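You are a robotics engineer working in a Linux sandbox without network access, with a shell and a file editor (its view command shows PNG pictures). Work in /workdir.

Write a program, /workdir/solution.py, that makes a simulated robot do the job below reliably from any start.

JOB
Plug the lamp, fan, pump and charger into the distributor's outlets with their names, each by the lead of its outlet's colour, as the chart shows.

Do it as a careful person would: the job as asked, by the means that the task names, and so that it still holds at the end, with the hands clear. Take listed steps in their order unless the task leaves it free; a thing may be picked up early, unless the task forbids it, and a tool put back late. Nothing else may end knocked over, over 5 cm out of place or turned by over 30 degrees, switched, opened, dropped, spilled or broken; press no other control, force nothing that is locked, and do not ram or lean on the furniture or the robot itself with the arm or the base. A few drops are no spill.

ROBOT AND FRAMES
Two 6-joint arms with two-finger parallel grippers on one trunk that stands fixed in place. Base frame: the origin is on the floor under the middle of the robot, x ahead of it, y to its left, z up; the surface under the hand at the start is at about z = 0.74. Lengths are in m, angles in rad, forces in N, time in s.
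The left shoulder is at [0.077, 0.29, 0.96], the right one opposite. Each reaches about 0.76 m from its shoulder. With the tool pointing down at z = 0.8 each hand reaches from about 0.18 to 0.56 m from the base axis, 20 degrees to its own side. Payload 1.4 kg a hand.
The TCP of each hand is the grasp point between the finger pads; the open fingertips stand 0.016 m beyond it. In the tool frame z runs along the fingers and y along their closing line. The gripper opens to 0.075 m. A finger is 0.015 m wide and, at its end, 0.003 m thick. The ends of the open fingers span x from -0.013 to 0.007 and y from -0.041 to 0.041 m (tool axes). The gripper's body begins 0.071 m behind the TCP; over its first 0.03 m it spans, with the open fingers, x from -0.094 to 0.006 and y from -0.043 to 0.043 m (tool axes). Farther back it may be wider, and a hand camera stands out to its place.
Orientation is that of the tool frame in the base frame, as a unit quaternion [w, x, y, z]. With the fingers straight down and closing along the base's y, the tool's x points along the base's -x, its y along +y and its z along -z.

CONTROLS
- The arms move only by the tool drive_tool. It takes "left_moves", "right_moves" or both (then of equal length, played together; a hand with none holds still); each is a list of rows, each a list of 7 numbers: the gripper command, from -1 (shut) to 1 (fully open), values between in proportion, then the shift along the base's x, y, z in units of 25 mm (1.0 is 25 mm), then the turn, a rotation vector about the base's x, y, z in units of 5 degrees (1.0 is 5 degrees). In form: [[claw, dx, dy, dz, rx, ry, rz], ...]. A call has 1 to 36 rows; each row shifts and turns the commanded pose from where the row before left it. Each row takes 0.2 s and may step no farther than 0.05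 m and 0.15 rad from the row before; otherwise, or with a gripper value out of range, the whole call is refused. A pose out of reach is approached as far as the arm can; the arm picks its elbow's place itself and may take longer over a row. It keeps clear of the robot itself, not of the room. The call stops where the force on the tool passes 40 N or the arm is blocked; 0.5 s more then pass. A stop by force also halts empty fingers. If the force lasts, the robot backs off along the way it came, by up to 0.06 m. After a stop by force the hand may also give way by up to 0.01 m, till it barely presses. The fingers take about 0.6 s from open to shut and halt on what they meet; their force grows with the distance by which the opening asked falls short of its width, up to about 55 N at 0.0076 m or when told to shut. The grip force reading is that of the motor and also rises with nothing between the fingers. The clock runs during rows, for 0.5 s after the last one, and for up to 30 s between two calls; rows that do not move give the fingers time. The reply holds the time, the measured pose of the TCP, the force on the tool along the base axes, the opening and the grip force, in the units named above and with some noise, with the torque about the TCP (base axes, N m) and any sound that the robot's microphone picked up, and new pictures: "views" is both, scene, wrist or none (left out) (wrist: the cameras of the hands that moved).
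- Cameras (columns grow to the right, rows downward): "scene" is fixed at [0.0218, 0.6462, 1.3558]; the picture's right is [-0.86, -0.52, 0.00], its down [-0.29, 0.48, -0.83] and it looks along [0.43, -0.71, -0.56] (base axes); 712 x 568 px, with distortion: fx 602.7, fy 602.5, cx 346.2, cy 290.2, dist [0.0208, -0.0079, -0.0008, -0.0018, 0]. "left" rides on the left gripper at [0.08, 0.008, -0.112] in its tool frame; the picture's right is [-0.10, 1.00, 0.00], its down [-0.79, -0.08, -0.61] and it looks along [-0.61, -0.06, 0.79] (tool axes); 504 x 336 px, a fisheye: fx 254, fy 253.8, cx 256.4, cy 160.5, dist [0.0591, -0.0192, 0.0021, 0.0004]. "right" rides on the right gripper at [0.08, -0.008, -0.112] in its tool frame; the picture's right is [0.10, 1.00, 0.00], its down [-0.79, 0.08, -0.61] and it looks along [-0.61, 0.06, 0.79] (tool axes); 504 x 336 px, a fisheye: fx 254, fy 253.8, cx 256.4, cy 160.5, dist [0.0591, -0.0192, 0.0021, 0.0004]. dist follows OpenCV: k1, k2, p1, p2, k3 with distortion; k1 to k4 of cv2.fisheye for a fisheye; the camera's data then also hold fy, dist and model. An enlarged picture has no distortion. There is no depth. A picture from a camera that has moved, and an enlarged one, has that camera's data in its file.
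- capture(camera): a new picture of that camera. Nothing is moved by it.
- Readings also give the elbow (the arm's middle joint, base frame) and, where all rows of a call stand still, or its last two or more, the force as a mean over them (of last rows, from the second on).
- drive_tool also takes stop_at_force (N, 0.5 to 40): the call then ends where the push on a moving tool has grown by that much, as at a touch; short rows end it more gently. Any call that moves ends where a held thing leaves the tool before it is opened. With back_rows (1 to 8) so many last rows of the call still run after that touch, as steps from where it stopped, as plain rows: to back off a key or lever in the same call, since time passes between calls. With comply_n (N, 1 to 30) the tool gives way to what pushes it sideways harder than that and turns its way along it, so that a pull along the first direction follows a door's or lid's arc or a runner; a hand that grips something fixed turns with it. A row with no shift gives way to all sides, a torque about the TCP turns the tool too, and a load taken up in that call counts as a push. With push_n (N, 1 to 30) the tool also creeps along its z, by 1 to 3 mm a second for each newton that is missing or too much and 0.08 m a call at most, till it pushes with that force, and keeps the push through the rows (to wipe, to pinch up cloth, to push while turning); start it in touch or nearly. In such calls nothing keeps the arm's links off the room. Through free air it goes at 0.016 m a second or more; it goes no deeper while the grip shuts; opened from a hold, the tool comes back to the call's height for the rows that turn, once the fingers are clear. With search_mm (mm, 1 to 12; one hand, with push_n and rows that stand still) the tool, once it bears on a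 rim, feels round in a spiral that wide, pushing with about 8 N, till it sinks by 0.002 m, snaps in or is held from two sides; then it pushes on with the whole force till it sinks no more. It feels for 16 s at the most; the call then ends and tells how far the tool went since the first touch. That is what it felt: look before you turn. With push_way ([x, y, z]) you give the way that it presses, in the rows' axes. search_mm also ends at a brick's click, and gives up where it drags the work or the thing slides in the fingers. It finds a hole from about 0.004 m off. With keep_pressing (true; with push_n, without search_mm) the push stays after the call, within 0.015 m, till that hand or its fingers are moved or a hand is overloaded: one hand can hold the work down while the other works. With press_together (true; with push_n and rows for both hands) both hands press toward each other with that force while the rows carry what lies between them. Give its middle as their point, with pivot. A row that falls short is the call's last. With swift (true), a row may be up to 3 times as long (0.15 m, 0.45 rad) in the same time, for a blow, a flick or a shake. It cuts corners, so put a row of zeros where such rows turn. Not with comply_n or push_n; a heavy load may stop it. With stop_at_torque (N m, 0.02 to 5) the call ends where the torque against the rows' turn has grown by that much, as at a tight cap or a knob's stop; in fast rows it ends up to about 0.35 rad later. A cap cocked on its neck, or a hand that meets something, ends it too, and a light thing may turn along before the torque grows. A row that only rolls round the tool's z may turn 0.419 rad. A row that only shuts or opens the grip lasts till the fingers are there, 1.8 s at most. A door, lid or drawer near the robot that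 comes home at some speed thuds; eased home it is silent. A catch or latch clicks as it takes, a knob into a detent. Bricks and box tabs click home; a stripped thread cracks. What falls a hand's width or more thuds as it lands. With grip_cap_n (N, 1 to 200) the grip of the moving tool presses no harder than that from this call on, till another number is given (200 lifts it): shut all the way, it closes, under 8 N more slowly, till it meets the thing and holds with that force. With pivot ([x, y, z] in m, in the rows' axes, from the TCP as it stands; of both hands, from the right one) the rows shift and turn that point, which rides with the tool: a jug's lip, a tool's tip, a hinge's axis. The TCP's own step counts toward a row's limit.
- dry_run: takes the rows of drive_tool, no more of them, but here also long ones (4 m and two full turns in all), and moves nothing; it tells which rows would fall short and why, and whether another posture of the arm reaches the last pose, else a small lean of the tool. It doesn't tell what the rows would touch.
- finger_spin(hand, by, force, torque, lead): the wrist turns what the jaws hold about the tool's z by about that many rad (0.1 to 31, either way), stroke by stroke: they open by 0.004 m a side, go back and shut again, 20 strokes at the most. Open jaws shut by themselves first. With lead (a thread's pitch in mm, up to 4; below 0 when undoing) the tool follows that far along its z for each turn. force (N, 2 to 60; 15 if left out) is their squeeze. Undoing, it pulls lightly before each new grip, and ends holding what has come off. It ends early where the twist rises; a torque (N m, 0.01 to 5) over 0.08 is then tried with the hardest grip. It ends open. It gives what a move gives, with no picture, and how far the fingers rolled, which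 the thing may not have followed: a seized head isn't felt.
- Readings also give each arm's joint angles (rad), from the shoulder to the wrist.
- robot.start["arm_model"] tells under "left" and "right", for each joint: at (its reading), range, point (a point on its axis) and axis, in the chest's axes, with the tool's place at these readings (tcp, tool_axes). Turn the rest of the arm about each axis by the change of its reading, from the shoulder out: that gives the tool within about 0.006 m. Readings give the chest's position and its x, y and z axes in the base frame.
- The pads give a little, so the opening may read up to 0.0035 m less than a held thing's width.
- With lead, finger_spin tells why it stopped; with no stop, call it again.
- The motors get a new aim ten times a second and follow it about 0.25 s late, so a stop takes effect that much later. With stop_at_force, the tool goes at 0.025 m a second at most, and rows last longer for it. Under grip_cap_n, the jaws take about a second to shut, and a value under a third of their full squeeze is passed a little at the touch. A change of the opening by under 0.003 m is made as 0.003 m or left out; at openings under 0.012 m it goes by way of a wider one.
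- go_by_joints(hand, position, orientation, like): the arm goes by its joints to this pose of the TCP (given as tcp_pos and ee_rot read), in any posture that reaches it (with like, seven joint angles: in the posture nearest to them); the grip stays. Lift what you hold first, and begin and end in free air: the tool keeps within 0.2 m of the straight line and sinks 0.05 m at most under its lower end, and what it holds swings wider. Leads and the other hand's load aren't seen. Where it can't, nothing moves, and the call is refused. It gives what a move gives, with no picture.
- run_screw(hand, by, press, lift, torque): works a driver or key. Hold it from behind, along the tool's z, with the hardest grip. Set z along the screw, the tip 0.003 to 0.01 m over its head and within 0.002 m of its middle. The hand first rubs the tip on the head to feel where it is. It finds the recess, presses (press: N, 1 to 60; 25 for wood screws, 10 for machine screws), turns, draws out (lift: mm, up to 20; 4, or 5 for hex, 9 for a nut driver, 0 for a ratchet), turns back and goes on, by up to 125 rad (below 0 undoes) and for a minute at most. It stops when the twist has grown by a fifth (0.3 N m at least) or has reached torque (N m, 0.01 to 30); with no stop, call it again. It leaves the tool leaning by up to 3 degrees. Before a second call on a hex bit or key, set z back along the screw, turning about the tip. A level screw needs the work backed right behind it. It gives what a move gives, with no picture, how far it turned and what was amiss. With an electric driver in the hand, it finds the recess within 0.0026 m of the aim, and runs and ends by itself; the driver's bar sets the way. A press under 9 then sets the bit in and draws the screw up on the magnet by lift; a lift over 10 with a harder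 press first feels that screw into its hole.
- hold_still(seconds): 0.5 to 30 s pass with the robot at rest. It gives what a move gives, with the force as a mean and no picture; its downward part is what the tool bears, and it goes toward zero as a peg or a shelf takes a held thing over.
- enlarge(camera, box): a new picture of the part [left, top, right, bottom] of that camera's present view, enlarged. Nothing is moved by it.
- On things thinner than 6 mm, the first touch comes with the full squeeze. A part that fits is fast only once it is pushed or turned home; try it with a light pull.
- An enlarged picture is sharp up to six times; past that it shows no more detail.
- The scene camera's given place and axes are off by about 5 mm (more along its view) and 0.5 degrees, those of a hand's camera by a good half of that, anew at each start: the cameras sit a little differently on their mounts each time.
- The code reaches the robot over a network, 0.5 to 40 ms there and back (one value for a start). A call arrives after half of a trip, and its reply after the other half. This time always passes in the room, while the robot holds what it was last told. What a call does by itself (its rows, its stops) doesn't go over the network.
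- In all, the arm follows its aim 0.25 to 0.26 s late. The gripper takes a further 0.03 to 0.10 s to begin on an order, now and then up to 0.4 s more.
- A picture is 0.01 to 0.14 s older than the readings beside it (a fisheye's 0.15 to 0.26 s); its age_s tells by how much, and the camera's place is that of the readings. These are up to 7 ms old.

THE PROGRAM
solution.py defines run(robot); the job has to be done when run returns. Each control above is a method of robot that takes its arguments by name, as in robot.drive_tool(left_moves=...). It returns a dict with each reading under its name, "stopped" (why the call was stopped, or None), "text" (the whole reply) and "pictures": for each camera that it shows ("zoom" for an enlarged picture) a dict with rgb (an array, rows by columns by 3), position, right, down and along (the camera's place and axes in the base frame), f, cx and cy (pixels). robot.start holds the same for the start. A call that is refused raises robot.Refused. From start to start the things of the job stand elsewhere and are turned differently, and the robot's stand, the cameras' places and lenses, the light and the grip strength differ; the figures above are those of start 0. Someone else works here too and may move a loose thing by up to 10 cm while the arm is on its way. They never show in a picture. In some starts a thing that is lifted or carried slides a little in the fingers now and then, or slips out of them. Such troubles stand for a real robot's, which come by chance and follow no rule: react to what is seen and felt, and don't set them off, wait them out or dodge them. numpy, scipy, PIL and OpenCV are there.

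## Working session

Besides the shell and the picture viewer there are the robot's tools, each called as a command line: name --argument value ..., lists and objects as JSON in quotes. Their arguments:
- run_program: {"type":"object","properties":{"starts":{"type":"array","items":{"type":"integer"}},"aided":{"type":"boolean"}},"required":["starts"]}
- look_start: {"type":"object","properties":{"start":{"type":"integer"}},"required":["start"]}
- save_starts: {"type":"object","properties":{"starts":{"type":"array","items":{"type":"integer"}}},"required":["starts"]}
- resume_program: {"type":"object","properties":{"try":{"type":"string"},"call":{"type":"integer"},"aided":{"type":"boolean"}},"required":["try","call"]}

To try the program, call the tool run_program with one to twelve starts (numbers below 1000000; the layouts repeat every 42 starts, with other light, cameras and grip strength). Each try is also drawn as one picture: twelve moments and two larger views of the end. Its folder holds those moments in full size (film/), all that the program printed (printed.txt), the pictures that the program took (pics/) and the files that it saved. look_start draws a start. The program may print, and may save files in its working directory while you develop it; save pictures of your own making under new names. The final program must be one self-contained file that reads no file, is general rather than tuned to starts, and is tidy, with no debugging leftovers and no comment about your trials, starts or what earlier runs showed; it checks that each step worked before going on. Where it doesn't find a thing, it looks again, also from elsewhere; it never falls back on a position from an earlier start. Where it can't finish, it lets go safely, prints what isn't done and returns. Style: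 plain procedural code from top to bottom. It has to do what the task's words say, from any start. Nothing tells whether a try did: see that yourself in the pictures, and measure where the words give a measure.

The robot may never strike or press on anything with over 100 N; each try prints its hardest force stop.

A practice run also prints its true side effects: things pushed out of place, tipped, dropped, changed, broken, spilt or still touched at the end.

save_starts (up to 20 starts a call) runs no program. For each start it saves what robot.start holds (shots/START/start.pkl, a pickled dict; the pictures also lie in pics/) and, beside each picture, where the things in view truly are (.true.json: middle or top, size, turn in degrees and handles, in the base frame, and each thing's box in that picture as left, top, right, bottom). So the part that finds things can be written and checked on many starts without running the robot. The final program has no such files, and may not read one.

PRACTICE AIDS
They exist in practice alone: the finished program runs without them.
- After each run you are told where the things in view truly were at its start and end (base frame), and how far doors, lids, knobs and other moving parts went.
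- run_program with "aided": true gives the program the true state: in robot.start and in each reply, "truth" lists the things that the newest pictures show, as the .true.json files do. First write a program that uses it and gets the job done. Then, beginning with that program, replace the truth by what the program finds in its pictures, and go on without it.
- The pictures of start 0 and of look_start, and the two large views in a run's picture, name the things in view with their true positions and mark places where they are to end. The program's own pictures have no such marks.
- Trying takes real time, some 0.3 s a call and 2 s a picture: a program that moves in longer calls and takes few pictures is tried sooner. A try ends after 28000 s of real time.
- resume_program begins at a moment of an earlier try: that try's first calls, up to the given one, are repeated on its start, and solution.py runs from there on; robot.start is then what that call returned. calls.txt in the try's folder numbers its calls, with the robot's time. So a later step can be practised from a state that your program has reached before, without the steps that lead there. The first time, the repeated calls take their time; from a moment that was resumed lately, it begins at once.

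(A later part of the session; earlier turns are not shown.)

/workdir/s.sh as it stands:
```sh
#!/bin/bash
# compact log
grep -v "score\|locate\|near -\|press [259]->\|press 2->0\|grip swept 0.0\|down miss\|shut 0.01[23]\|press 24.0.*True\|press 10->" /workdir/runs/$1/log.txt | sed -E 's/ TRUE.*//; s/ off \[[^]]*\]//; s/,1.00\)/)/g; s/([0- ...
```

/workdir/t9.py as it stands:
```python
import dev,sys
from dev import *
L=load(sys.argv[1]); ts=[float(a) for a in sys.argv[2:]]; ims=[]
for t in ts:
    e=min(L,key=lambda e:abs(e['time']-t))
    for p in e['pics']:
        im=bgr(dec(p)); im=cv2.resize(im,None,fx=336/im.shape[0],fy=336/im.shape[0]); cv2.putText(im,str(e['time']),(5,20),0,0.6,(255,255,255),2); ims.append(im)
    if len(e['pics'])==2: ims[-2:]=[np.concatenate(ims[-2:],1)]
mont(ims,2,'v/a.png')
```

```bash
cd /workdir && ./s.sh 015_start13 130 | grep -v "held\|socket" | head -64; echo; ./s.sh 015_start24 130 | grep  "MOVE\|spot\|STOP\|None" | head -50
```

```text
 9 bench [ 0.484 -0.094 0.74 ] yaw -0 colours [0, 1, 2, 3]
 21 labels (0, 2, 3, 1) margin 0.90 [[0.97, 0.19, 0.52, 0.4], [0.53, 0.25, 0.99, 0.45], [0, 0, 0.42, 0.97], [0.26, 0.97, 0.33, 0.3
 29 survey r(-0.188,-0.240,-108,0.92) y(-0.082,-0.256,-65,0.92) r(-0.140,-0.251,-108,0.89) y(-0.040,-0.238,-70,0.87) b(-0.210,0.19
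 29 MOVE right blue (-209,190,6 h91 p-0) -> 0.02  cost 0.57
 34 close-up (-205,190,8 h91 p1) fit 0.96
 37 close-up (-204,190,7 h91 p1) fit 0.94
 50 spot (-160,180,7 h77 p0)
 74 survey r(-0.188,-0.240,-108,0.96) y(-0.082,-0.256,-64,0.95) r(-0.140,-0.250,-107,0.90) y(-0.040,-0.238,-71,0.89) g(-0.057,0.26
 74 MOVE left green (-101,273,5 h80 p-3) -> 0.17  cost 2.03
 79 close-up (-102,274,6 h-98 p4) fit 0.66
 90 survey r(-0.188,-0.240,-108,0.91) r(-0.140,-0.251,-107,0.90) y(-0.040,-0.239,-71,0.89) g(-0.057,0.267,80,0.89) y(-0.082,-0.257
 90 MOVE right blue (-152,190,7 h53 p1) -> -0.17  cost 1.56
 97 close-up (-150,189,12 h52 p11) fit 0.57
 97 grip swept 5 opening 0.021 misses 0
 99 close-up (-149,190,13 h51 p9) fit 0.57
 99 grip swept 4 opening 0.021 misses 0
 113 spot (-160,180,7 h51 p0)
 138 survey r(-0.188,-0.241,-108,0.95) r(-0.141,-0.251,-106,0.95) y(-0.040,-0.239,-71,0.91) g(-0.057,0.266,80,0.89) b(-0.166,0.168
 138 MOVE right blue (-165,167,6 h52 p-1) -> 0.02  cost 1.46
 146 close-up (-166,167,6 h52 p2) fit 0.81
 148 close-up (-166,167,8 h52 p-1) fit 0.90
 187 survey r(-0.188,-0.241,-108,0.94) r(-0.141,-0.251,-106,0.94) y(-0.040,-0.239,-71,0.91) y(-0.082,-0.257,-66,0.86) g(-0.102,0.2
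 187 MOVE left green (-57,266,5 h79 p-2) -> 0.17  cost 0.72
 192 close-up (-57,267,7 h-99 p7) fit 0.62
 203 survey g(-0.102,0.272,81,0.96) r(-0.140,-0.249,-107,0.95) r(-0.188,-0.239,-108,0.93) g(-0.058,0.266,-99,0.92) y(-0.082,-0.256
 203 MOVE right blue (-136,42,5 h75 p-2) -> -0.17  cost -0.23
 208 close-up (-136,40,7 h75 p1) fit 0.88
 208 grip swept 0 opening 0.021 misses 0
 210 close-up (-136,39,7 h75 p1) fit 0.83
 210 grip swept 1 opening 0.021 misses 0
 255 survey y(-0.082,-0.255,-65,0.93) g(-0.057,0.265,81,0.93) r(-0.141,-0.249,-107,0.89) r(-0.188,-0.238,-108,0.87) g(-0.102,0.272
 255 MOVE left green (-102,272,6 h81 p-0) -> 0.17  cost 2.47
 261 close-up (-102,274,5 h81 p1) fit 0.89
 263 close-up (-102,274,6 h81 p-3) fit 0.83
 301 survey r(-0.188,-0.239,-108,0.95) r(-0.141,-0.249,-108,0.95) g(-0.059,0.264,74,0.96) y(-0.082,-0.256,-66,0.91) y(-0.040,-0.23
 301 MOVE right green (-58,264,6 h73 p2) -> None [0. 0.55] cost 1.42
 307 close-up (-59,266,6 h72 p0) fit 0.92
 309 close-up (-59,266,6 h72 p-0) fit 0.93
 319 spot (-130,210,7 h77 p0)
 339 survey r(-0.189,-0.238,-108,0.97) r(-0.141,-0.249,-107,0.93) y(-0.082,-0.256,-65,0.91) g(-0.120,0.223,102,0.78) y(-0.040,-0.2
 339 MOVE right green (-119,223,6 h102 p2) -> -0.06  cost -1.89
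 347 close-up (-121,226,6 h102 p1) fit 0.78
 349 close-up (-121,226,6 h102 p1) fit 0.96
 392 survey r(-0.189,-0.239,-108,0.93) r(-0.141,-0.249,-107,0.92) y(-0.082,-0.256,-65,0.91) y(-0.040,-0.238,-72,0.75,0.86)
 392 MOVE right yellow (-82,-255,6 h-65 p-1) -> 0.06  cost 0.65
 399 close-up (-81,-255,8 h-65 p-4) fit 0.79
 401 close-up (-81,-256,6 h-65 p-0) fit 0.82
 442 survey r(-0.186,-0.232,-97,0.95) r(-0.141,-0.224,-94,0.92)
 442 MOVE right red (-185,-231,6 h-97 p1) -> -0.29  cost 0.36
 449 close-up (-185,-234,6 h-96 p1) fit 0.91
 451 close-up (-185,-234,6 h-96 p1) fit 0.87
 490 survey r(-0.121,-0.301,-112,0.95)
 490 MOVE right red (-121,-301,6 h-111 p-0) -> -0.02  cost -1.90
 497 close-up (-120,-303,6 h-112 p0) fit 0.87
 499 close-up (-120,-302,6 h-112 p-1) fit 0.84
 541 survey y(-0.040,-0.185,-102,0.63,0.68)
 541 MOVE right yellow (-39,-185,7 h-101 p-0) -> None [2.89 0.55] cost 2.66
 547 close-up (-41,-190,6 h-90 p-0) fit 0.87
 549 close-up (-42,-190,6 h-90 p-0) fit 0.85
 555 spot (-100,-30,7 h-77 p0)
 577 survey y(-0.098,-0.037,-75,0.51,0.64)
 577 MOVE left yellow (-98,-36,6 h-75 p1) -> 0.29  cost 0.24
 580 close-up None
 588 survey 

 58 MOVE left green (-79,287,6 h89 p-2) -> 0.17  cost 0.27
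 113 MOVE left green (-35,285,5 h76 p-2) -> -0.06  roll -0 cost -0.57
 161 MOVE right red (-143,-309,6 h-89 p-1) -> -0.29  cost 1.55
 197 STOP right: stopped in row 7 (right hand): the arm was blocked; the commanded pose is now the measured one
 201 STOP right: stopped in row 8 (right hand): the arm was blocked; the commanded pose is now the measured one
 215 MOVE left blue (-185,236,5 h88 p-0) -> 0.02  cost 2.74
 233 spot (-130,240,7 h77 p0)
 256 MOVE left blue (-132,229,6 h94 p-0) -> 0.02  cost 4.08
 279 spot (-130,240,7 h77 p0)
 302 MOVE left blue (-133,237,7 h69 p0) -> 0.02  cost 4.71
 323 spot (-130,240,7 h77 p0)
 346 MOVE left blue (-136,211,8 h-102 p-0) -> None  cost 5.04
 366 MOVE right yellow (-97,-216,6 h-86 p-2) -> 0.06  cost 5.78
 412 MOVE right yellow (-63,-184,6 h-77 p0) -> None  cost 0.07
 428 spot (-100,-90,7 h-51 p0)
 447 MOVE left yellow (-86,-115,6 h-74 p-0) -> 0.29 [0.15 0.35] cost -1.22
 491 MOVE left blue (-124,232,7 h44 p0) -> None  cost 4.90
 497 close-up None
 515 MOVE left blue (-119,245,5 h48 p-0) -> None  cost 6.08
 520 close-up None
 528 MOVE left blue (-122,249,6 h45 p-0) -> None  cost 8.21
 545 spot (-100,270,7 h51 p0)
 565 MOVE left blue (-99,249,6 h61 p-1) -> None  cost 5.18
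 581 spot (-100,270,7 h51 p0)
 599 MOVE left blue (-94,272,6 h56 p-2) -> None  cost 2.88
 616 spot (-100,270,7 h51 p0)
 635 MOVE left blue (-96,273,6 h54 p-0) -> None  cost 3.04
 649 spot (-100,270,7 h51 p0)
 667 MOVE left blue (-95,275,6 h54 p-1) -> None  cost 2.94
 683 spot (-100,270,7 h51 p0)
 701 MOVE left blue (-99,273,6 h55 p-3) -> None  cost 3.10
 718 spot (-100,270,7 h51 p0)
 736 MOVE left blue (-97,273,6 h53 p-1) -> None  cost 3.23
 753 spot (-100,270,7 h51 p0)
 772 MOVE left blue (-97,275,6 h53 p-1) -> None  cost 3.25
 785 spot (-100,270,7 h51 p0)
 804 MOVE left blue (-97,276,6 h55 p-2) -> None  cost 3.28
 819 spot (-100,270,7 h51 p0)
 838 MOVE left blue (-99,276,6 h56 p-2) -> None  cost 3.30
 854 spot (-100,270,7 h51 p0)
 873 MOVE left blue (-96,273,6 h53 p-0) -> None  cost 2.96
 888 spot (-100,270,7 h51 p0)
 906 MOVE left blue (-99,270,6 h53 p-0) -> None  cost 3.09
 924 spot (-100,270,7 h51 p0)
 942 MOVE left blue (-97,272,6 h53 p-0) -> None  cost 2.91
 957 spot (-100,270,7 h51 p0)
 975 MOVE left blue (-98,273,6 h55 p-0) -> None  cost 3.22
 989 spot (-100,270,7 h51 p0)
1007 MOVE left blue (-98,274,6 h53 p-1) -> None  cost 3.17
1020 spot (-100,270,7 h51 p0)
```

```bash
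cd /workdir && awk '$1>215 && $1<236' runs/015_start24/log.txt | grep -v score | cut -c1-220;  awk '$1>34 && $1<52' runs/015_start13/log.txt | grep -v score | cut -c1-220; awk '$1>185 && $1<205' runs/015_start24/log.txt | grep -v score | cut -c1-200; rm v/*; python3 t9.py 015_start2 175.5 202 428 430 458 573; mv v/a.png v/b.png;  python3 t9.py 015_start1 13 17 21 95.7 112.9 298.6; mv v/a.png v/c.png; python3 t9.py 015_start13 79 97 442 580
```

```text
 215.7    locate left n=157 err=[-2.5 -0.7 -0. ] [1.4 1.1 0.4] new=[ 0.  -0.1  0.2] [0.4 0.6 0. ]
 215.7 survey y(-0.097,-0.217,-86,0.96,1.00) y(-0.053,-0.214,-87,0.82,1.00) b(-0.140,0.235,89,0.78,1.00) b(-0.185,0.236,89,0.77,1.00) r(-0.032,-0.326,-44,0.82,1.00)
 215.7 MOVE left blue (-185.5,236.0,5.9 h88.8 p-0.5) -> 0.02 style [0.   0.35] roll 0 cost 2.74
 220.9    locate left n=19 err=[-2.8 -0.5  0.1] [-2.7  0.9  0.6] new=[0. 0. 0.] [0. 0. 0.]
 220.9    locate left n=19 err=[-2.8 -0.5  0.1] [-2.7  0.9  0.6] new=[0. 0. 0.] [0. 0. 0.]
 220.9    close-up (-186.3,236.9,6.3 h88.9 p1.6) fit 0.92 TRUE [0.349, 0.246, 0.747] yaw -1.0 tilt 90
 220.9    grip swept 0.0 opening 0.03 misses 0
 222.9    locate left n=15 err=[-2.8 -0.5  0.1] [-2.8  1.   0.7] new=[0. 0. 0.] [0. 0. 0.]
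 222.9    locate left n=15 err=[-2.8 -0.5  0.1] [-2.8  1.   0.7] new=[0. 0. 0.] [0. 0. 0.]
 222.9    close-up (-186.7,236.8,6.2 h88.8 p1.1) fit 0.93 TRUE [0.349, 0.246, 0.747] yaw -1.0 tilt 90
 222.9    grip swept 0.0 opening 0.03 misses 0
 225.6    down miss [-1.4  0.3 -1.9]
 227.2    shut 0.013
 233.3    locate left n=86 err=[-1.9  0.3 -0.8] [-1.9  3.4  0.7] new=[-0.   0.   0.2] [1.  1.5 0.3]
 233.3    locate left n=110 err=[-1.9  0.3 -0.7] [-2.6  3.1  0.7] new=[-0.   0.   0.3] [0.2 1.1 0.2]
 233.3    held (-61.8,21.5,37.6 h0.1 p0.8) share 0.88 change [-0.1 -0.7 -0.3 -1.6  0.2 -1.2] TRUE [0.471, 0.032, 0.779] yaw -90.0 tilt 90
 233.3    spot (-130.0,240.0,7.0 h77.3 p0.0)
  34.9    locate right n=17 err=[ 3.9 -0.3  1.5] [-3.9  7.7  3.9] new=[0. 0. 0.] [0. 0. 0.]
  34.9    locate right n=17 err=[ 3.9 -0.3  1.5] [-3.9  7.7  3.9] new=[0. 0. 0.] [0. 0. 0.]
  34.9    close-up (-205.0,190.7,8.2 h91.3 p1.6) fit 0.96 TRUE [0.275, 0.101, 0.747] yaw 1.0 tilt 90
  34.9    grip swept 0.0 opening 0.03 misses 0
  37.0    locate right n=13 err=[ 3.9 -0.3  1.5] [-3.8  7.7  3.8] new=[0. 0. 0.] [0. 0. 0.]
  37.0    locate right n=13 err=[ 3.9 -0.3  1.5] [-3.8  7.7  3.8] new=[0. 0. 0.] [0. 0. 0.]
  37.0    close-up (-204.3,190.9,7.9 h91.0 p1.6) fit 0.94 TRUE [0.275, 0.101, 0.747] yaw 1.0 tilt 90
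  37.0    grip swept 0.0 opening 0.03 misses 0
  40.6    down miss [-1.  -1.4 -2. ]
  42.2    shut 0.013
  50.3    locate right n=106 err=[ 3.  -1.6  1.6] [0.8 3.8 3. ] new=[-0.   0.1  0.1] [-0.   0.5  0. ]
  50.3    locate right n=134 err=[ 3.1 -1.4  1.8] [0.8 3.1 2.9] new=[0.1 0.2 0.3] [-0.  -0.2 -0.1]
  50.3    held (-56.3,19.9,37.1 h0.4 p6.5) share 0.78 change [-0.4 -6.   0.3  4.3 -1.  -4.3] TRUE [0.422, -0.071, 0.782] yaw -90.0 tilt 89
  50.3    spot (-160.0,180.0,7.0 h77.3 p0.0)
 187.3    locate right n=39 err=[-1.5 -0.9  0.3] [-1.6  1.2  1.9] new=[ 0.2 -0.  -0.2] [-0.9  0.2 -2.2]
 187.3    locate right n=15 err=[-1.7 -0.9  0.6] [-0.7  1.   4.1] new=[0. 0. 0.] [0. 0. 0.]
 188.4    near -0.034 miss [ 0.1 -0.  -0.  -1.6 -0.2 -1. ]
 189.4    near -0.031 miss [ 0.1 -0.1 -0.  -0.5 -0.3 -0.2]
 190.3    near -0.029 miss [ 0.1 -0.1 -0.  -0.7 -0.   0.2]
 191.2    near -0.026 miss [ 0.1 -0.1 -0.  -0.2  0.2 -0.1]
 192.2    near -0.023 miss [ 0.1 -0.1 -0.  -0.8  0.   0.5]
 193.3    press 2->2 depth 14.6 off [-0.1 -2.3 -0.1 14.1 -0.9  2.4] F [-1.4, -0.9, -0.3] snap False
 194.4    press 5->5 depth 15.9 off [-0.2 -0.1  0.1 15.9 -0.7  3.4] F [-6.4, 0.0, 1.8] snap False
 195.6    press 9->9 depth 17.2 off [-0.3 -0.2 -0.1 17.2 -0.5  4.4] F [-10.2, 0.1, 3.3] snap False
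 197.4    STOP right: stopped in row 7 (right hand): the arm was blocked; the commanded pose is now the measured one
 197.4    press 24.0->4.0 depth 0.3 off [-0.3  3.5  0.3  1.3 -0.6  2.9] F [-0.3, -0.3, 1.1] snap False
 199.1    press 10->6 depth 20.8 off [-0.2 -3.8 -0.2 20.  -1.7 -3.9] F [-4.1, -0.4, 1.0] snap False
 201.1    STOP right: stopped in row 8 (right hand): the arm was blocked; the commanded pose is now the measured one
 201.1    press 28.0->4.0 depth 21.5 off [-0.4  0.6  0.5 21.7 -0.5 -2. ] F [-1.0, 0.0, -4.5] snap True
 202.7    press 10->6 depth 26.0 off [-0.3 -0.5  0.1 25.9 -1.5 -2.1] F [-7.0, 0.1, 3.7] snap False
 203.8    press 2->0 depth 24.3 off [-0.4  0.2 -0.1 24.4 -1.4 -2. ] F [-2.0, 0.3, 0.5] snap False
```

View /workdir/v/b.png

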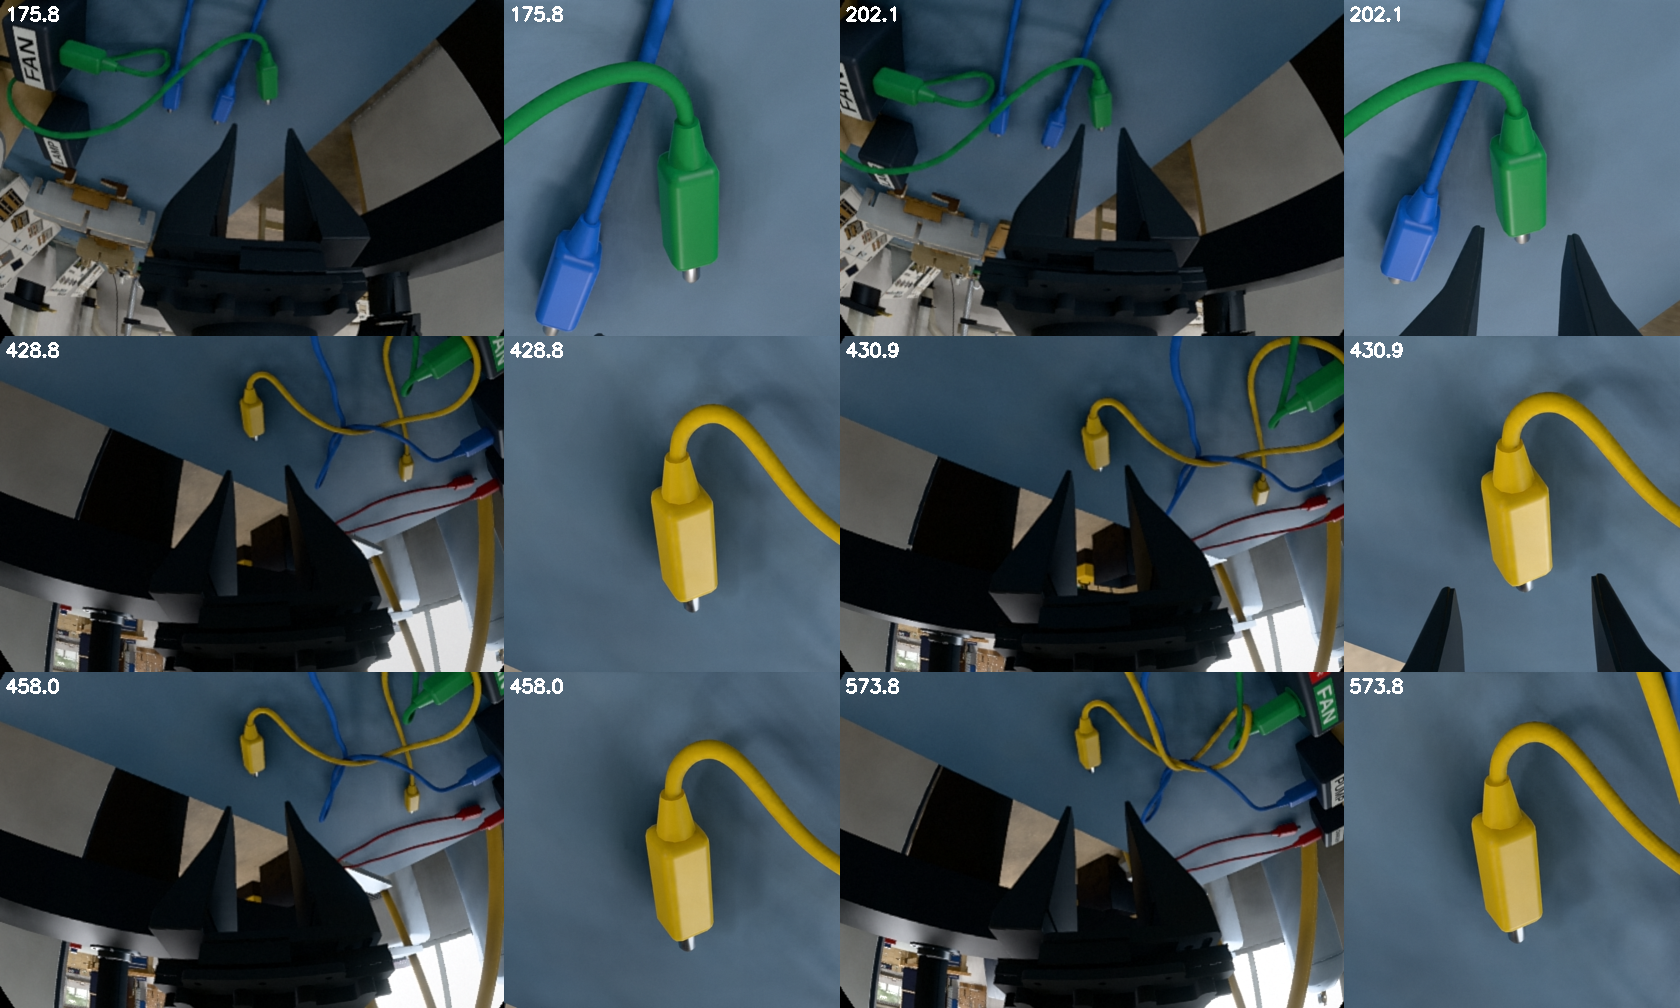

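View /workdir/v/c.png

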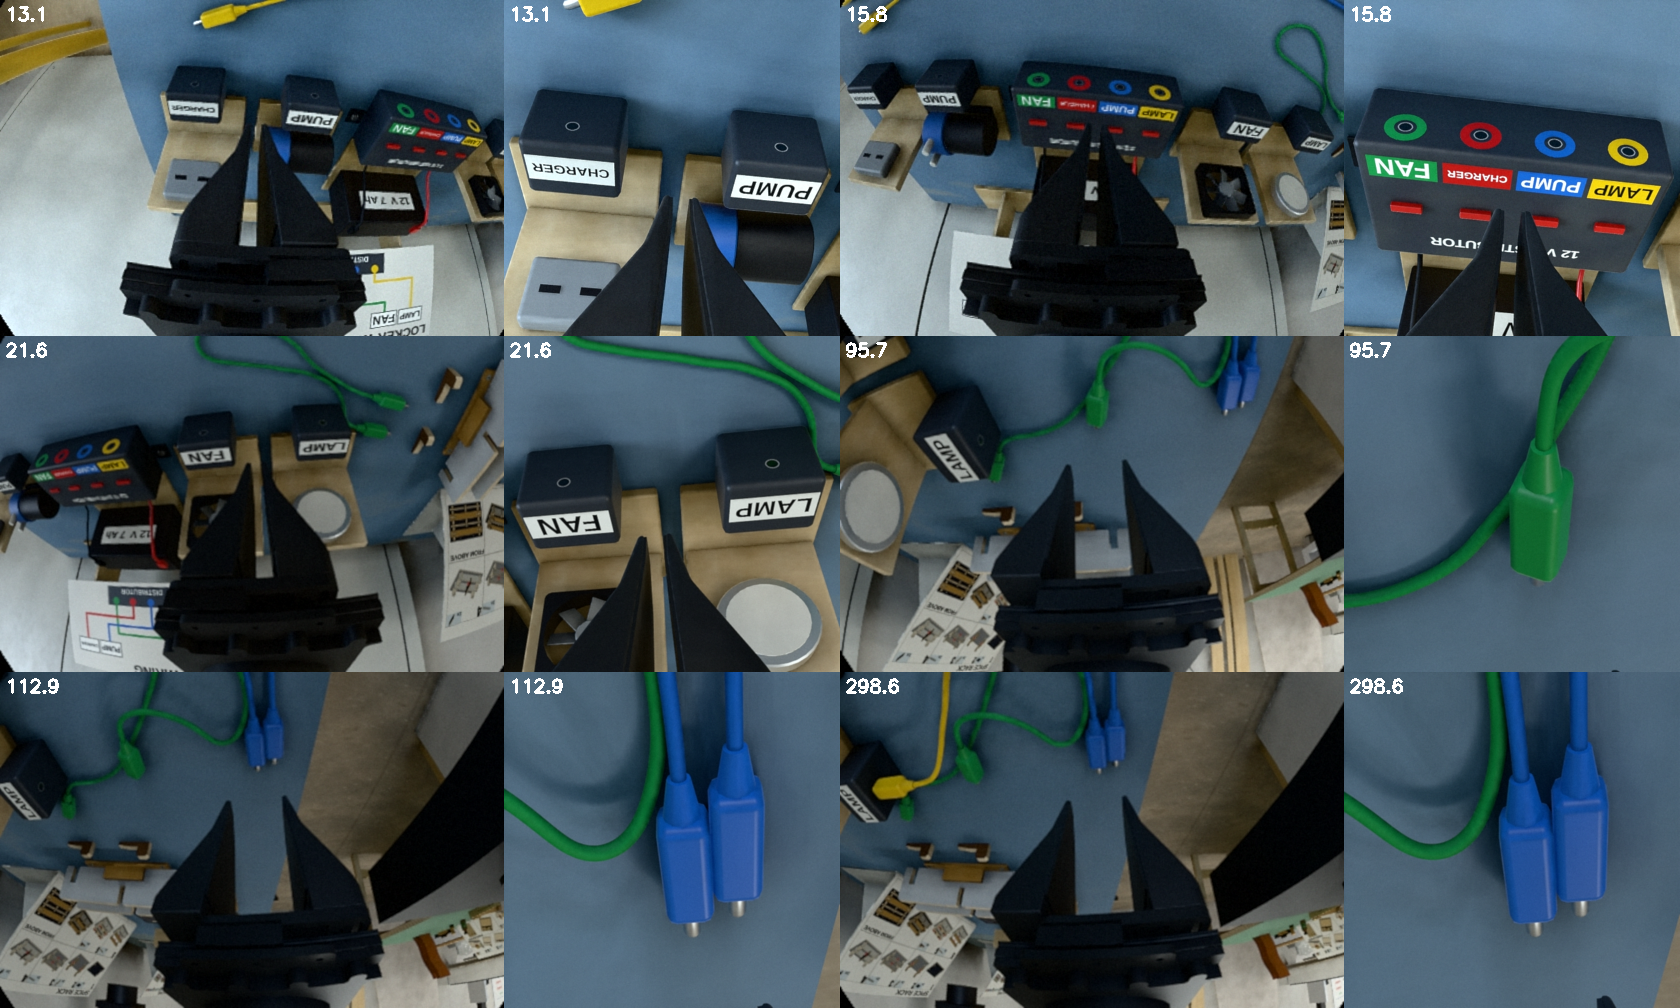

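View /workdir/v/a.png

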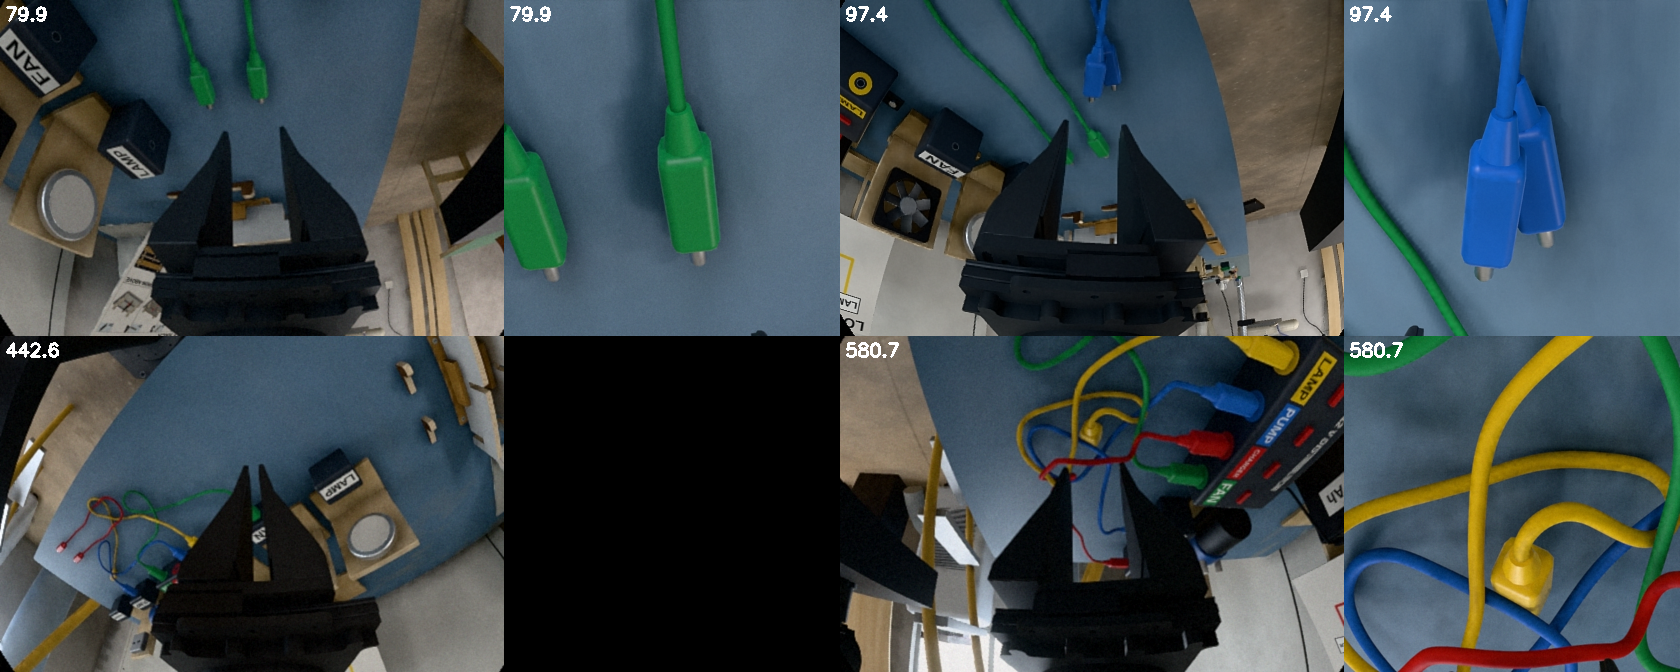

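```bash
cd /workdir && wc -l src/* && cat build.sh && cat src/a_geometry.py src/b_arms.py
```

```text
  144 src/a_geometry.py
  205 src/b_arms.py
  170 src/c_locate.py
  363 src/core.py
  113 src/d_station.py
  178 src/e_plugs.py
   47 src/exp1.py
   36 src/exp2.py
   37 src/exp3.py
  159 src/f_plan.py
  236 src/g_handle.py
   61 src/h_main.py
   83 src/plug.py
   28 src/z_debug.py
 1860 total
#!/bin/bash
cd /workdir
if [ "$1" = final ]; then cat src/[a-h]_*.py | grep -v '^ *log(' > solution.py; else cat src/[a-h]_*.py src/z_debug.py > solution.py; fi
python3 -m pyflakes solution.py 2>/dev/null; python3 -c "import ast;ast.parse(open('solution.py').read())"; wc -l solution.py
"""Plugs each device into the distributor's outlet of the same name, by the lead of that outlet's colour.

Poses are 4 x 4 matrices in the bench frame unless said otherwise: its origin is on the table under the
middle of the distributor's face, x runs into the sockets, y to the left and z up. A plug's own x runs
from the middle of its body to its pin.
"""
import itertools

import cv2
import numpy as np
from scipy.optimize import linear_sum_assignment
from scipy.spatial.transform import Rotation

HANDS = ("left", "right")
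COLOURS = ("yellow", "blue", "red", "green")
WHITE, METAL = 4, 5
TABLE_Z = 0.74
SOCKET_Z, TOP_Z = 0.036, 0.0522
OUTLET_YS, DEVICE_YS = (0.06, 0.02, -0.02, -0.06), (0.29, 0.17, -0.17, -0.29)
OUTLET_LABEL, DEVICE_LABEL = (0.0142, 0.0372, 0.0143), (0.0184, 0.0503, 0.0187)  # x, width, depth
PIN_TIP, BODY_FRONT, HALF_WIDTH = 0.026, 0.016, 0.007
JOINTS = [0, 1, 3, 4, 5, 6]
STIFFNESS = np.array([88, 88, 88, 11, 11, 11])  # of the joints, N m per rad
FINGERTIP = np.array([0.002, 0, 0.016])
LEAN = np.radians(20)
GRIP_ALONG, GRIP_DEPTH = -0.008, 0.006  # the fingertips' place before and below a plug's middle
HOVER = 0.07
REST = np.zeros(6)


# ---------------------------------------------------------------- poses and cameras

def frame(rot, pos):
    pose = np.eye(4)
    pose[:3, :3], pose[:3, 3] = rot, pos
    return pose


def inverse(pose):
    return frame(pose[:3, :3].T, -pose[:3, :3].T @ pose[:3, 3])


def apply(pose, points):
    return np.asarray(points) @ pose[:3, :3].T + pose[:3, 3]


def turn(vector):
    return cv2.Rodrigues(np.asarray(vector, float))[0]


def turn_vector(rot):
    return Rotation.from_matrix(rot).as_rotvec()


def nudged(pose, change, about=None):
    """The pose turned by change[:3] about a point (its own origin if none) and shifted by change[3:]."""
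    about = pose[:3, 3] if about is None else about
    rot = turn(change[:3])
    return frame(rot, about - rot @ about + change[3:]) @ pose


def shifted(pose, x=0.0, y=0.0, z=0.0):
    return frame(pose[:3, :3], pose[:3, 3] + [x, y, z])


def level_pose(pos, heading):
    return frame(turn([0, 0, heading]), pos)


def heading_of(pose):
    return np.arctan2(pose[1, 0], pose[0, 0])


def distance(a, b):
    return np.linalg.norm(a[:3, 3] - b[:3, 3])


def wrapped(angle):
    return (angle + np.pi) % (2 * np.pi) - np.pi


def difference(goal, pose):
    return np.r_[turn_vector(goal[:3, :3] @ pose[:3, :3].T), goal[:3, 3] - pose[:3, 3]]


def tool_pose(pos, heading, lean):
    """Fingers down and leaning ahead by lean; the side away from the camera faces heading."""
    return frame(turn([0, 0, heading]) @ turn([0, np.pi - lean, 0]), pos)


def camera_pose(pic):
    axes = np.array([pic["right"], pic["down"], pic["along"]]).T
    return frame(Rotation.from_matrix(axes).as_matrix(), pic["position"])


def pixels(pic, points):
    """Where points given in the camera's own axes lie in its picture."""
    dist = pic.get("dist")
    if pic.get("model") == "fisheye":
        radius = np.hypot(points[..., 0], points[..., 1]) + 1e-9
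        angle = np.arctan2(radius, points[..., 2])
        scale = angle * np.polyval(np.r_[dist[::-1], 1], angle ** 2) / radius
        x, y = points[..., 0] * scale, points[..., 1] * scale
    else:
        depth = np.maximum(points[..., 2], 1e-4)
        x, y = points[..., 0] / depth, points[..., 1] / depth
        if dist is not None:
            r2 = np.minimum(x * x + y * y, 1.5)
            scale = 1 + dist[0] * r2 + dist[1] * r2 ** 2 + dist[4] * r2 ** 3
            x, y = (x * scale + 2 * dist[2] * x * y + dist[3] * (r2 + 2 * x * x),
                    y * scale + dist[2] * (r2 + 2 * y * y) + 2 * dist[3] * x * y)
    return np.stack([pic["f"] * x + pic["cx"], pic.get("fy", pic["f"]) * y + pic["cy"]], -1)


def project(pic, camera, points):
    return pixels(pic, apply(inverse(camera), points))


def sample(image, uv):
    uv = np.clip(uv, -1e4, 1e4).astype(np.float32)
    return cv2.remap(image, uv[..., 0], uv[..., 1], cv2.INTER_LINEAR)


def ramp(value, zero, one):
    return np.clip((value - zero) / (one - zero), 0, 1)


def colour_maps(rgb, close=False):
    """How much each pixel looks yellow, blue, red, green and white, from 0 to 1.

    A sheen makes yellow as pale as plywood, so pale yellow counts only in a close view.
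    """
    image = cv2.GaussianBlur(rgb.astype(np.float32), (0, 0), 0.7) + 8
    red, green, blue = image.transpose(2, 0, 1)
    r, b = np.log(red / green), np.log(blue / green)
    pale, full = (-0.2, -0.45) if close else (-0.5, -0.8)
    return np.stack([
        ramp(b, pale, full) * ramp(r, -0.2, -0.05) * ramp(r, 0.36, 0.26) * ramp(green - blue, 25, 50),
        ramp((blue - green) * b ** 2, 5, 9),
        ramp(r + np.minimum(b, 0), 0.12, 0.35) * ramp(b, -0.55, -0.35) * ramp(red - green, 18, 40),
        ramp(b, 0, -0.15) * ramp(r, -0.2, -0.4) * ramp(green - red, 18, 35),
        ramp(image.min(2), 50, 110) * ramp(np.hypot(r, b), 0.3, 0.18)], -1)


# ---------------------------------------------------------------- the arms and their errors

def forward(arm, joints):
    """The tool's pose in the base frame and its Jacobian (turn, then shift)."""
    pose, axes, points = np.eye(4), [], []
    for axis, point, angle in zip(arm["axes"], arm["points"], joints - arm["at"]):
        axes.append(pose[:3, :3] @ axis)
        points.append(apply(pose, point))
        rot = turn(axis * angle)
        pose = pose @ frame(rot, point - rot @ point)
    pose = pose @ arm["tool"]
    axes = np.array(axes)
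    return pose, np.r_[axes.T, np.cross(axes, pose[:3, 3] - np.array(points)).T]


def arm_from_start(start, hand):
    model = start["arm_model"][hand]
    chest = frame(np.array(start["chest axes"]).T, start["chest position"])
    axes = np.array(model["axis"])[JOINTS] @ chest[:3, :3].T
    tool = chest @ frame(Rotation.from_matrix(np.array(model["tool_axes"]).T).as_matrix(), model["tcp"])
    return {"axes": axes / np.linalg.norm(axes, axis=1, keepdims=True),
            "points": apply(chest, np.array(model["point"])[JOINTS]),
            "at": np.array(model["at"])[JOINTS], "range": np.array(model["range"])[JOINTS], "tool": tool,
            "side": 1 if hand == "left" else -1, "command": tool, "grip": 1.0, "parked": False,
            "sightings": [], "middle": 0.0}


def solve_joints(arm, goal, joints=None):
    """The joint angles for a pose in the base frame, or None."""
    if joints is None:
        foot, joints = arm["points"][0], arm["at"].copy()
        swing = np.arctan2(*(goal[:3, 3] - foot)[1::-1]) - np.arctan2(*(arm["tool"][:3, 3] - foot)[1::-1])
        roll = heading_of(goal) - heading_of(arm["tool"]) - swing
        joints[0] += swing * np.sign(arm["axes"][0, 2])
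        joints[5] = wrapped(joints[5] + roll * np.sign(arm["axes"][5, 2]))
    for _ in range(14):
        pose, jacobian = forward(arm, joints)
        miss = difference(goal, pose)
        if np.abs(miss).max() < 1e-4:
            return joints
        step = np.linalg.solve(jacobian.T @ jacobian + 1e-5 * np.eye(6), jacobian.T @ miss)
        joints = joints + step * min(1, 0.6 / np.abs(step).max())
    return None


def read_pose(job, hand):
    w, x, y, z = job["reply"][hand + "_ee_rot"]
    return frame(Rotation.from_quat([x, y, z, w]).as_matrix(), job["reply"][hand + "_tcp_pos"])


def read_joints(job, hand):
    return np.array(job["reply"][hand + "_joint angles"])[JOINTS]


def error_basis(job, hand, joints):
    """How errors of the joints, of the tool's seat and of the arm's foot move the tool."""
    pose, jacobian = forward(job[hand], joints)
    both = np.kron(np.eye(2), job["bench"][:3, :3])
    return np.c_[both @ jacobian * [0.016, 0.012, 0.012, 0.035, 0.035, 0.035],
                 both @ np.kron(np.diag([0.008, 0.003]), pose[:3, :3]),
                 np.diag([0.004, 0.004, 0.015, 0.008, 0.008, 0.006])]


def error_covariance(a, b):
    apart = ((a["joints"][:, None] - b["joints"][None]) ** 2).sum(2)
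    wide = np.kron(np.exp(-apart / 0.8), np.diag([0.008] * 3 + [0.0015] * 3) ** 2)
    near = np.kron(np.exp(-apart / 0.01), np.diag([0.004] * 3 + [0.0007] * 3) ** 2)
    play = np.kron(np.eye(len(apart)), np.diag([0.003] * 3 + [0.0005] * 3) ** 2) if a is b else 0
    return a["basis"] @ b["basis"].T + wide + near + play


def learn_errors(job, hand):
    """Fits a Gaussian process to how the hand's sighted poses differ from their readings."""
    seen = job[hand]["sightings"]
    past = {"joints": np.array([s["joints"] for s in seen]),
            "basis": np.concatenate([error_basis(job, hand, s["joints"]) for s in seen])}
    among = error_covariance(past, past)
    for i, sighting in enumerate(seen):
        among[6 * i:6 * i + 6, 6 * i:6 * i + 6] += sighting["cov"]
    past["inverse"] = np.linalg.inv(among)
    past["weights"] = past["inverse"] @ np.concatenate(
        [difference(s["pose"], job["bench"] @ s["reading"]) for s in seen])
    job[hand]["past"] = past


def expected_error(job, hand, joints):
    """The tool's true pose less its reading at this posture, and the covariance of that."""
    here = {"joints": joints[None], "basis": error_basis(job, hand, joints)}
    prior, past = error_covariance(here, here), job[hand].get("past")
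    if past is None:
        return np.zeros(6), prior
    across = error_covariance(past, here)
    return across.T @ past["weights"], prior - across.T @ past["inverse"] @ across


def present_error(job, hand):
    return expected_error(job, hand, read_joints(job, hand))[0]


def true_pose(job, hand, error):
    return nudged(job["bench"] @ read_pose(job, hand), error)


def reading_for(job, goal, error):
    return inverse(job["bench"]) @ nudged(goal, -error)


def posture(job, hand, goal, ease=0.035):
    """The joint angles at which the tool truly has this pose; None near their limits or with the arm stretched."""
    arm = job[hand]
    joints = solve_joints(arm, reading_for(job, goal, REST))
    if joints is not None:
        joints = solve_joints(arm, reading_for(job, goal, expected_error(job, hand, joints)[0]), joints)
    if joints is None or (joints < arm["range"][:, 0] + 0.06).any() or (joints > arm["range"][:, 1] - 0.06).any():
        return None
    return joints if np.linalg.svd(forward(arm, joints)[1], compute_uv=False)[-1] > ease else None


# ---------------------------------------------------------------- moving

def drive(job, hand, commands, rest=2, **options):
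    """Takes the commanded pose through these poses (base frame). Tells whether nothing stopped it."""
    arm, steps = job[hand], []
    for command in commands:
        change = difference(command, arm["command"])
        count = int(max(np.linalg.norm(change[:3]) / 0.145, np.linalg.norm(change[3:]) / 0.048)) + 1
        steps += [change / count] * count
        arm["command"] = command
    rows = [[arm["grip"], *(s[3:] / 0.025).tolist(), *(np.degrees(s[:3]) / 5).tolist()] for s in steps + [REST] * rest]
    while rows:
        part, rows = rows[:36], rows[36:]
        job["reply"] = job["robot"].drive_tool(**{hand + "_moves": part}, **({} if rows else options))
        if job["reply"]["stopped"]:
            log(job, f"   STOP {hand}: {job['reply']['stopped']}")
            arm["command"] = read_pose(job, hand)
            return False
    return True


def glide(job, hand, command, pace=0.02, **options):
    """Moves the commanded pose along a straight line, by at most pace a row."""
    start = job[hand]["command"]
    change = difference(command, start)
    count = int(np.linalg.norm(change[3:]) / pace) + 1
    return drive(job, hand, [nudged(start, change * (i + 1) / count) for i in range(count)], **options)


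def settle(job, hand, reading, tolerance, pace=0.02):
    """In free air, shifts the command until the tool reads as wanted."""
    for attempt in range(5):
        miss = difference(reading, read_pose(job, hand))
        if np.linalg.norm(miss[3:]) < tolerance and np.linalg.norm(miss[:3]) < 15 * tolerance:
            break
        if attempt and np.linalg.norm(miss[3:]) > 0.008:
            return False
        if not glide(job, hand, nudged(job[hand]["command"], miss * (0.7 if attempt else 1)), pace, rest=1):
            return False
    return True


def swing(job, hand, joints, **options):
    """Goes through free air to a posture, no lower than its ends and higher if it passes over the devices."""
    arm = job[hand]
    start = read_joints(job, hand)
    first, last = forward(arm, start)[0], forward(arm, joints)[0]
    count = int(max(distance(last, first) / 0.035, np.abs(joints - start).max() / 0.13)) + 2
    shares = np.arange(1, count + 1) / count
    path = [forward(arm, start + share * (joints - start))[0] for share in shares]
    for share, pose in zip(shares, path):
        pose[2, 3] = max(pose[2, 3], first[2, 3] + share * (last - first)[2, 3])
    if any((job["bench"] @ pose)[0, 3] > 0.02 and pose[2, 3] < TABLE_Z + 0.15 for pose in path[2:-2]):
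        path = [shifted(pose, z=0.06 * np.sin(np.pi * share) ** 0.5) for share, pose in zip(shares, path)]
    arm["parked"] = False
    return drive(job, hand, path, **options) and distance(read_pose(job, hand), last) < 0.025


def park(job, hand):
    """Draws the hand back to its own side, high above the table."""
    arm = job[hand]
    if not arm["parked"]:
        swing(job, hand, solve_joints(arm, tool_pose([0.24, 0.26 * arm["side"], TABLE_Z + 0.24], 0, 0.1)), rest=0)
        arm["parked"] = True


def other(hand):
    return HANDS[1 - HANDS.index(hand)]


def travel(job, hand, goal, **options):
    """Takes the tool to a pose above the bench, with the other hand out of the way."""
    joints = posture(job, hand, goal)
    if joints is None:
        return False
    park(job, other(hand))
    return swing(job, hand, joints, **options)


def set_opening(job, hand, width):
    job[hand]["grip"] = float(np.clip(width / 0.0375 - 1, -1, 1))


def holds_plug(job, hand):
    return 0.0108 < job["reply"][hand + "_grip_width"] < 0.0148
```

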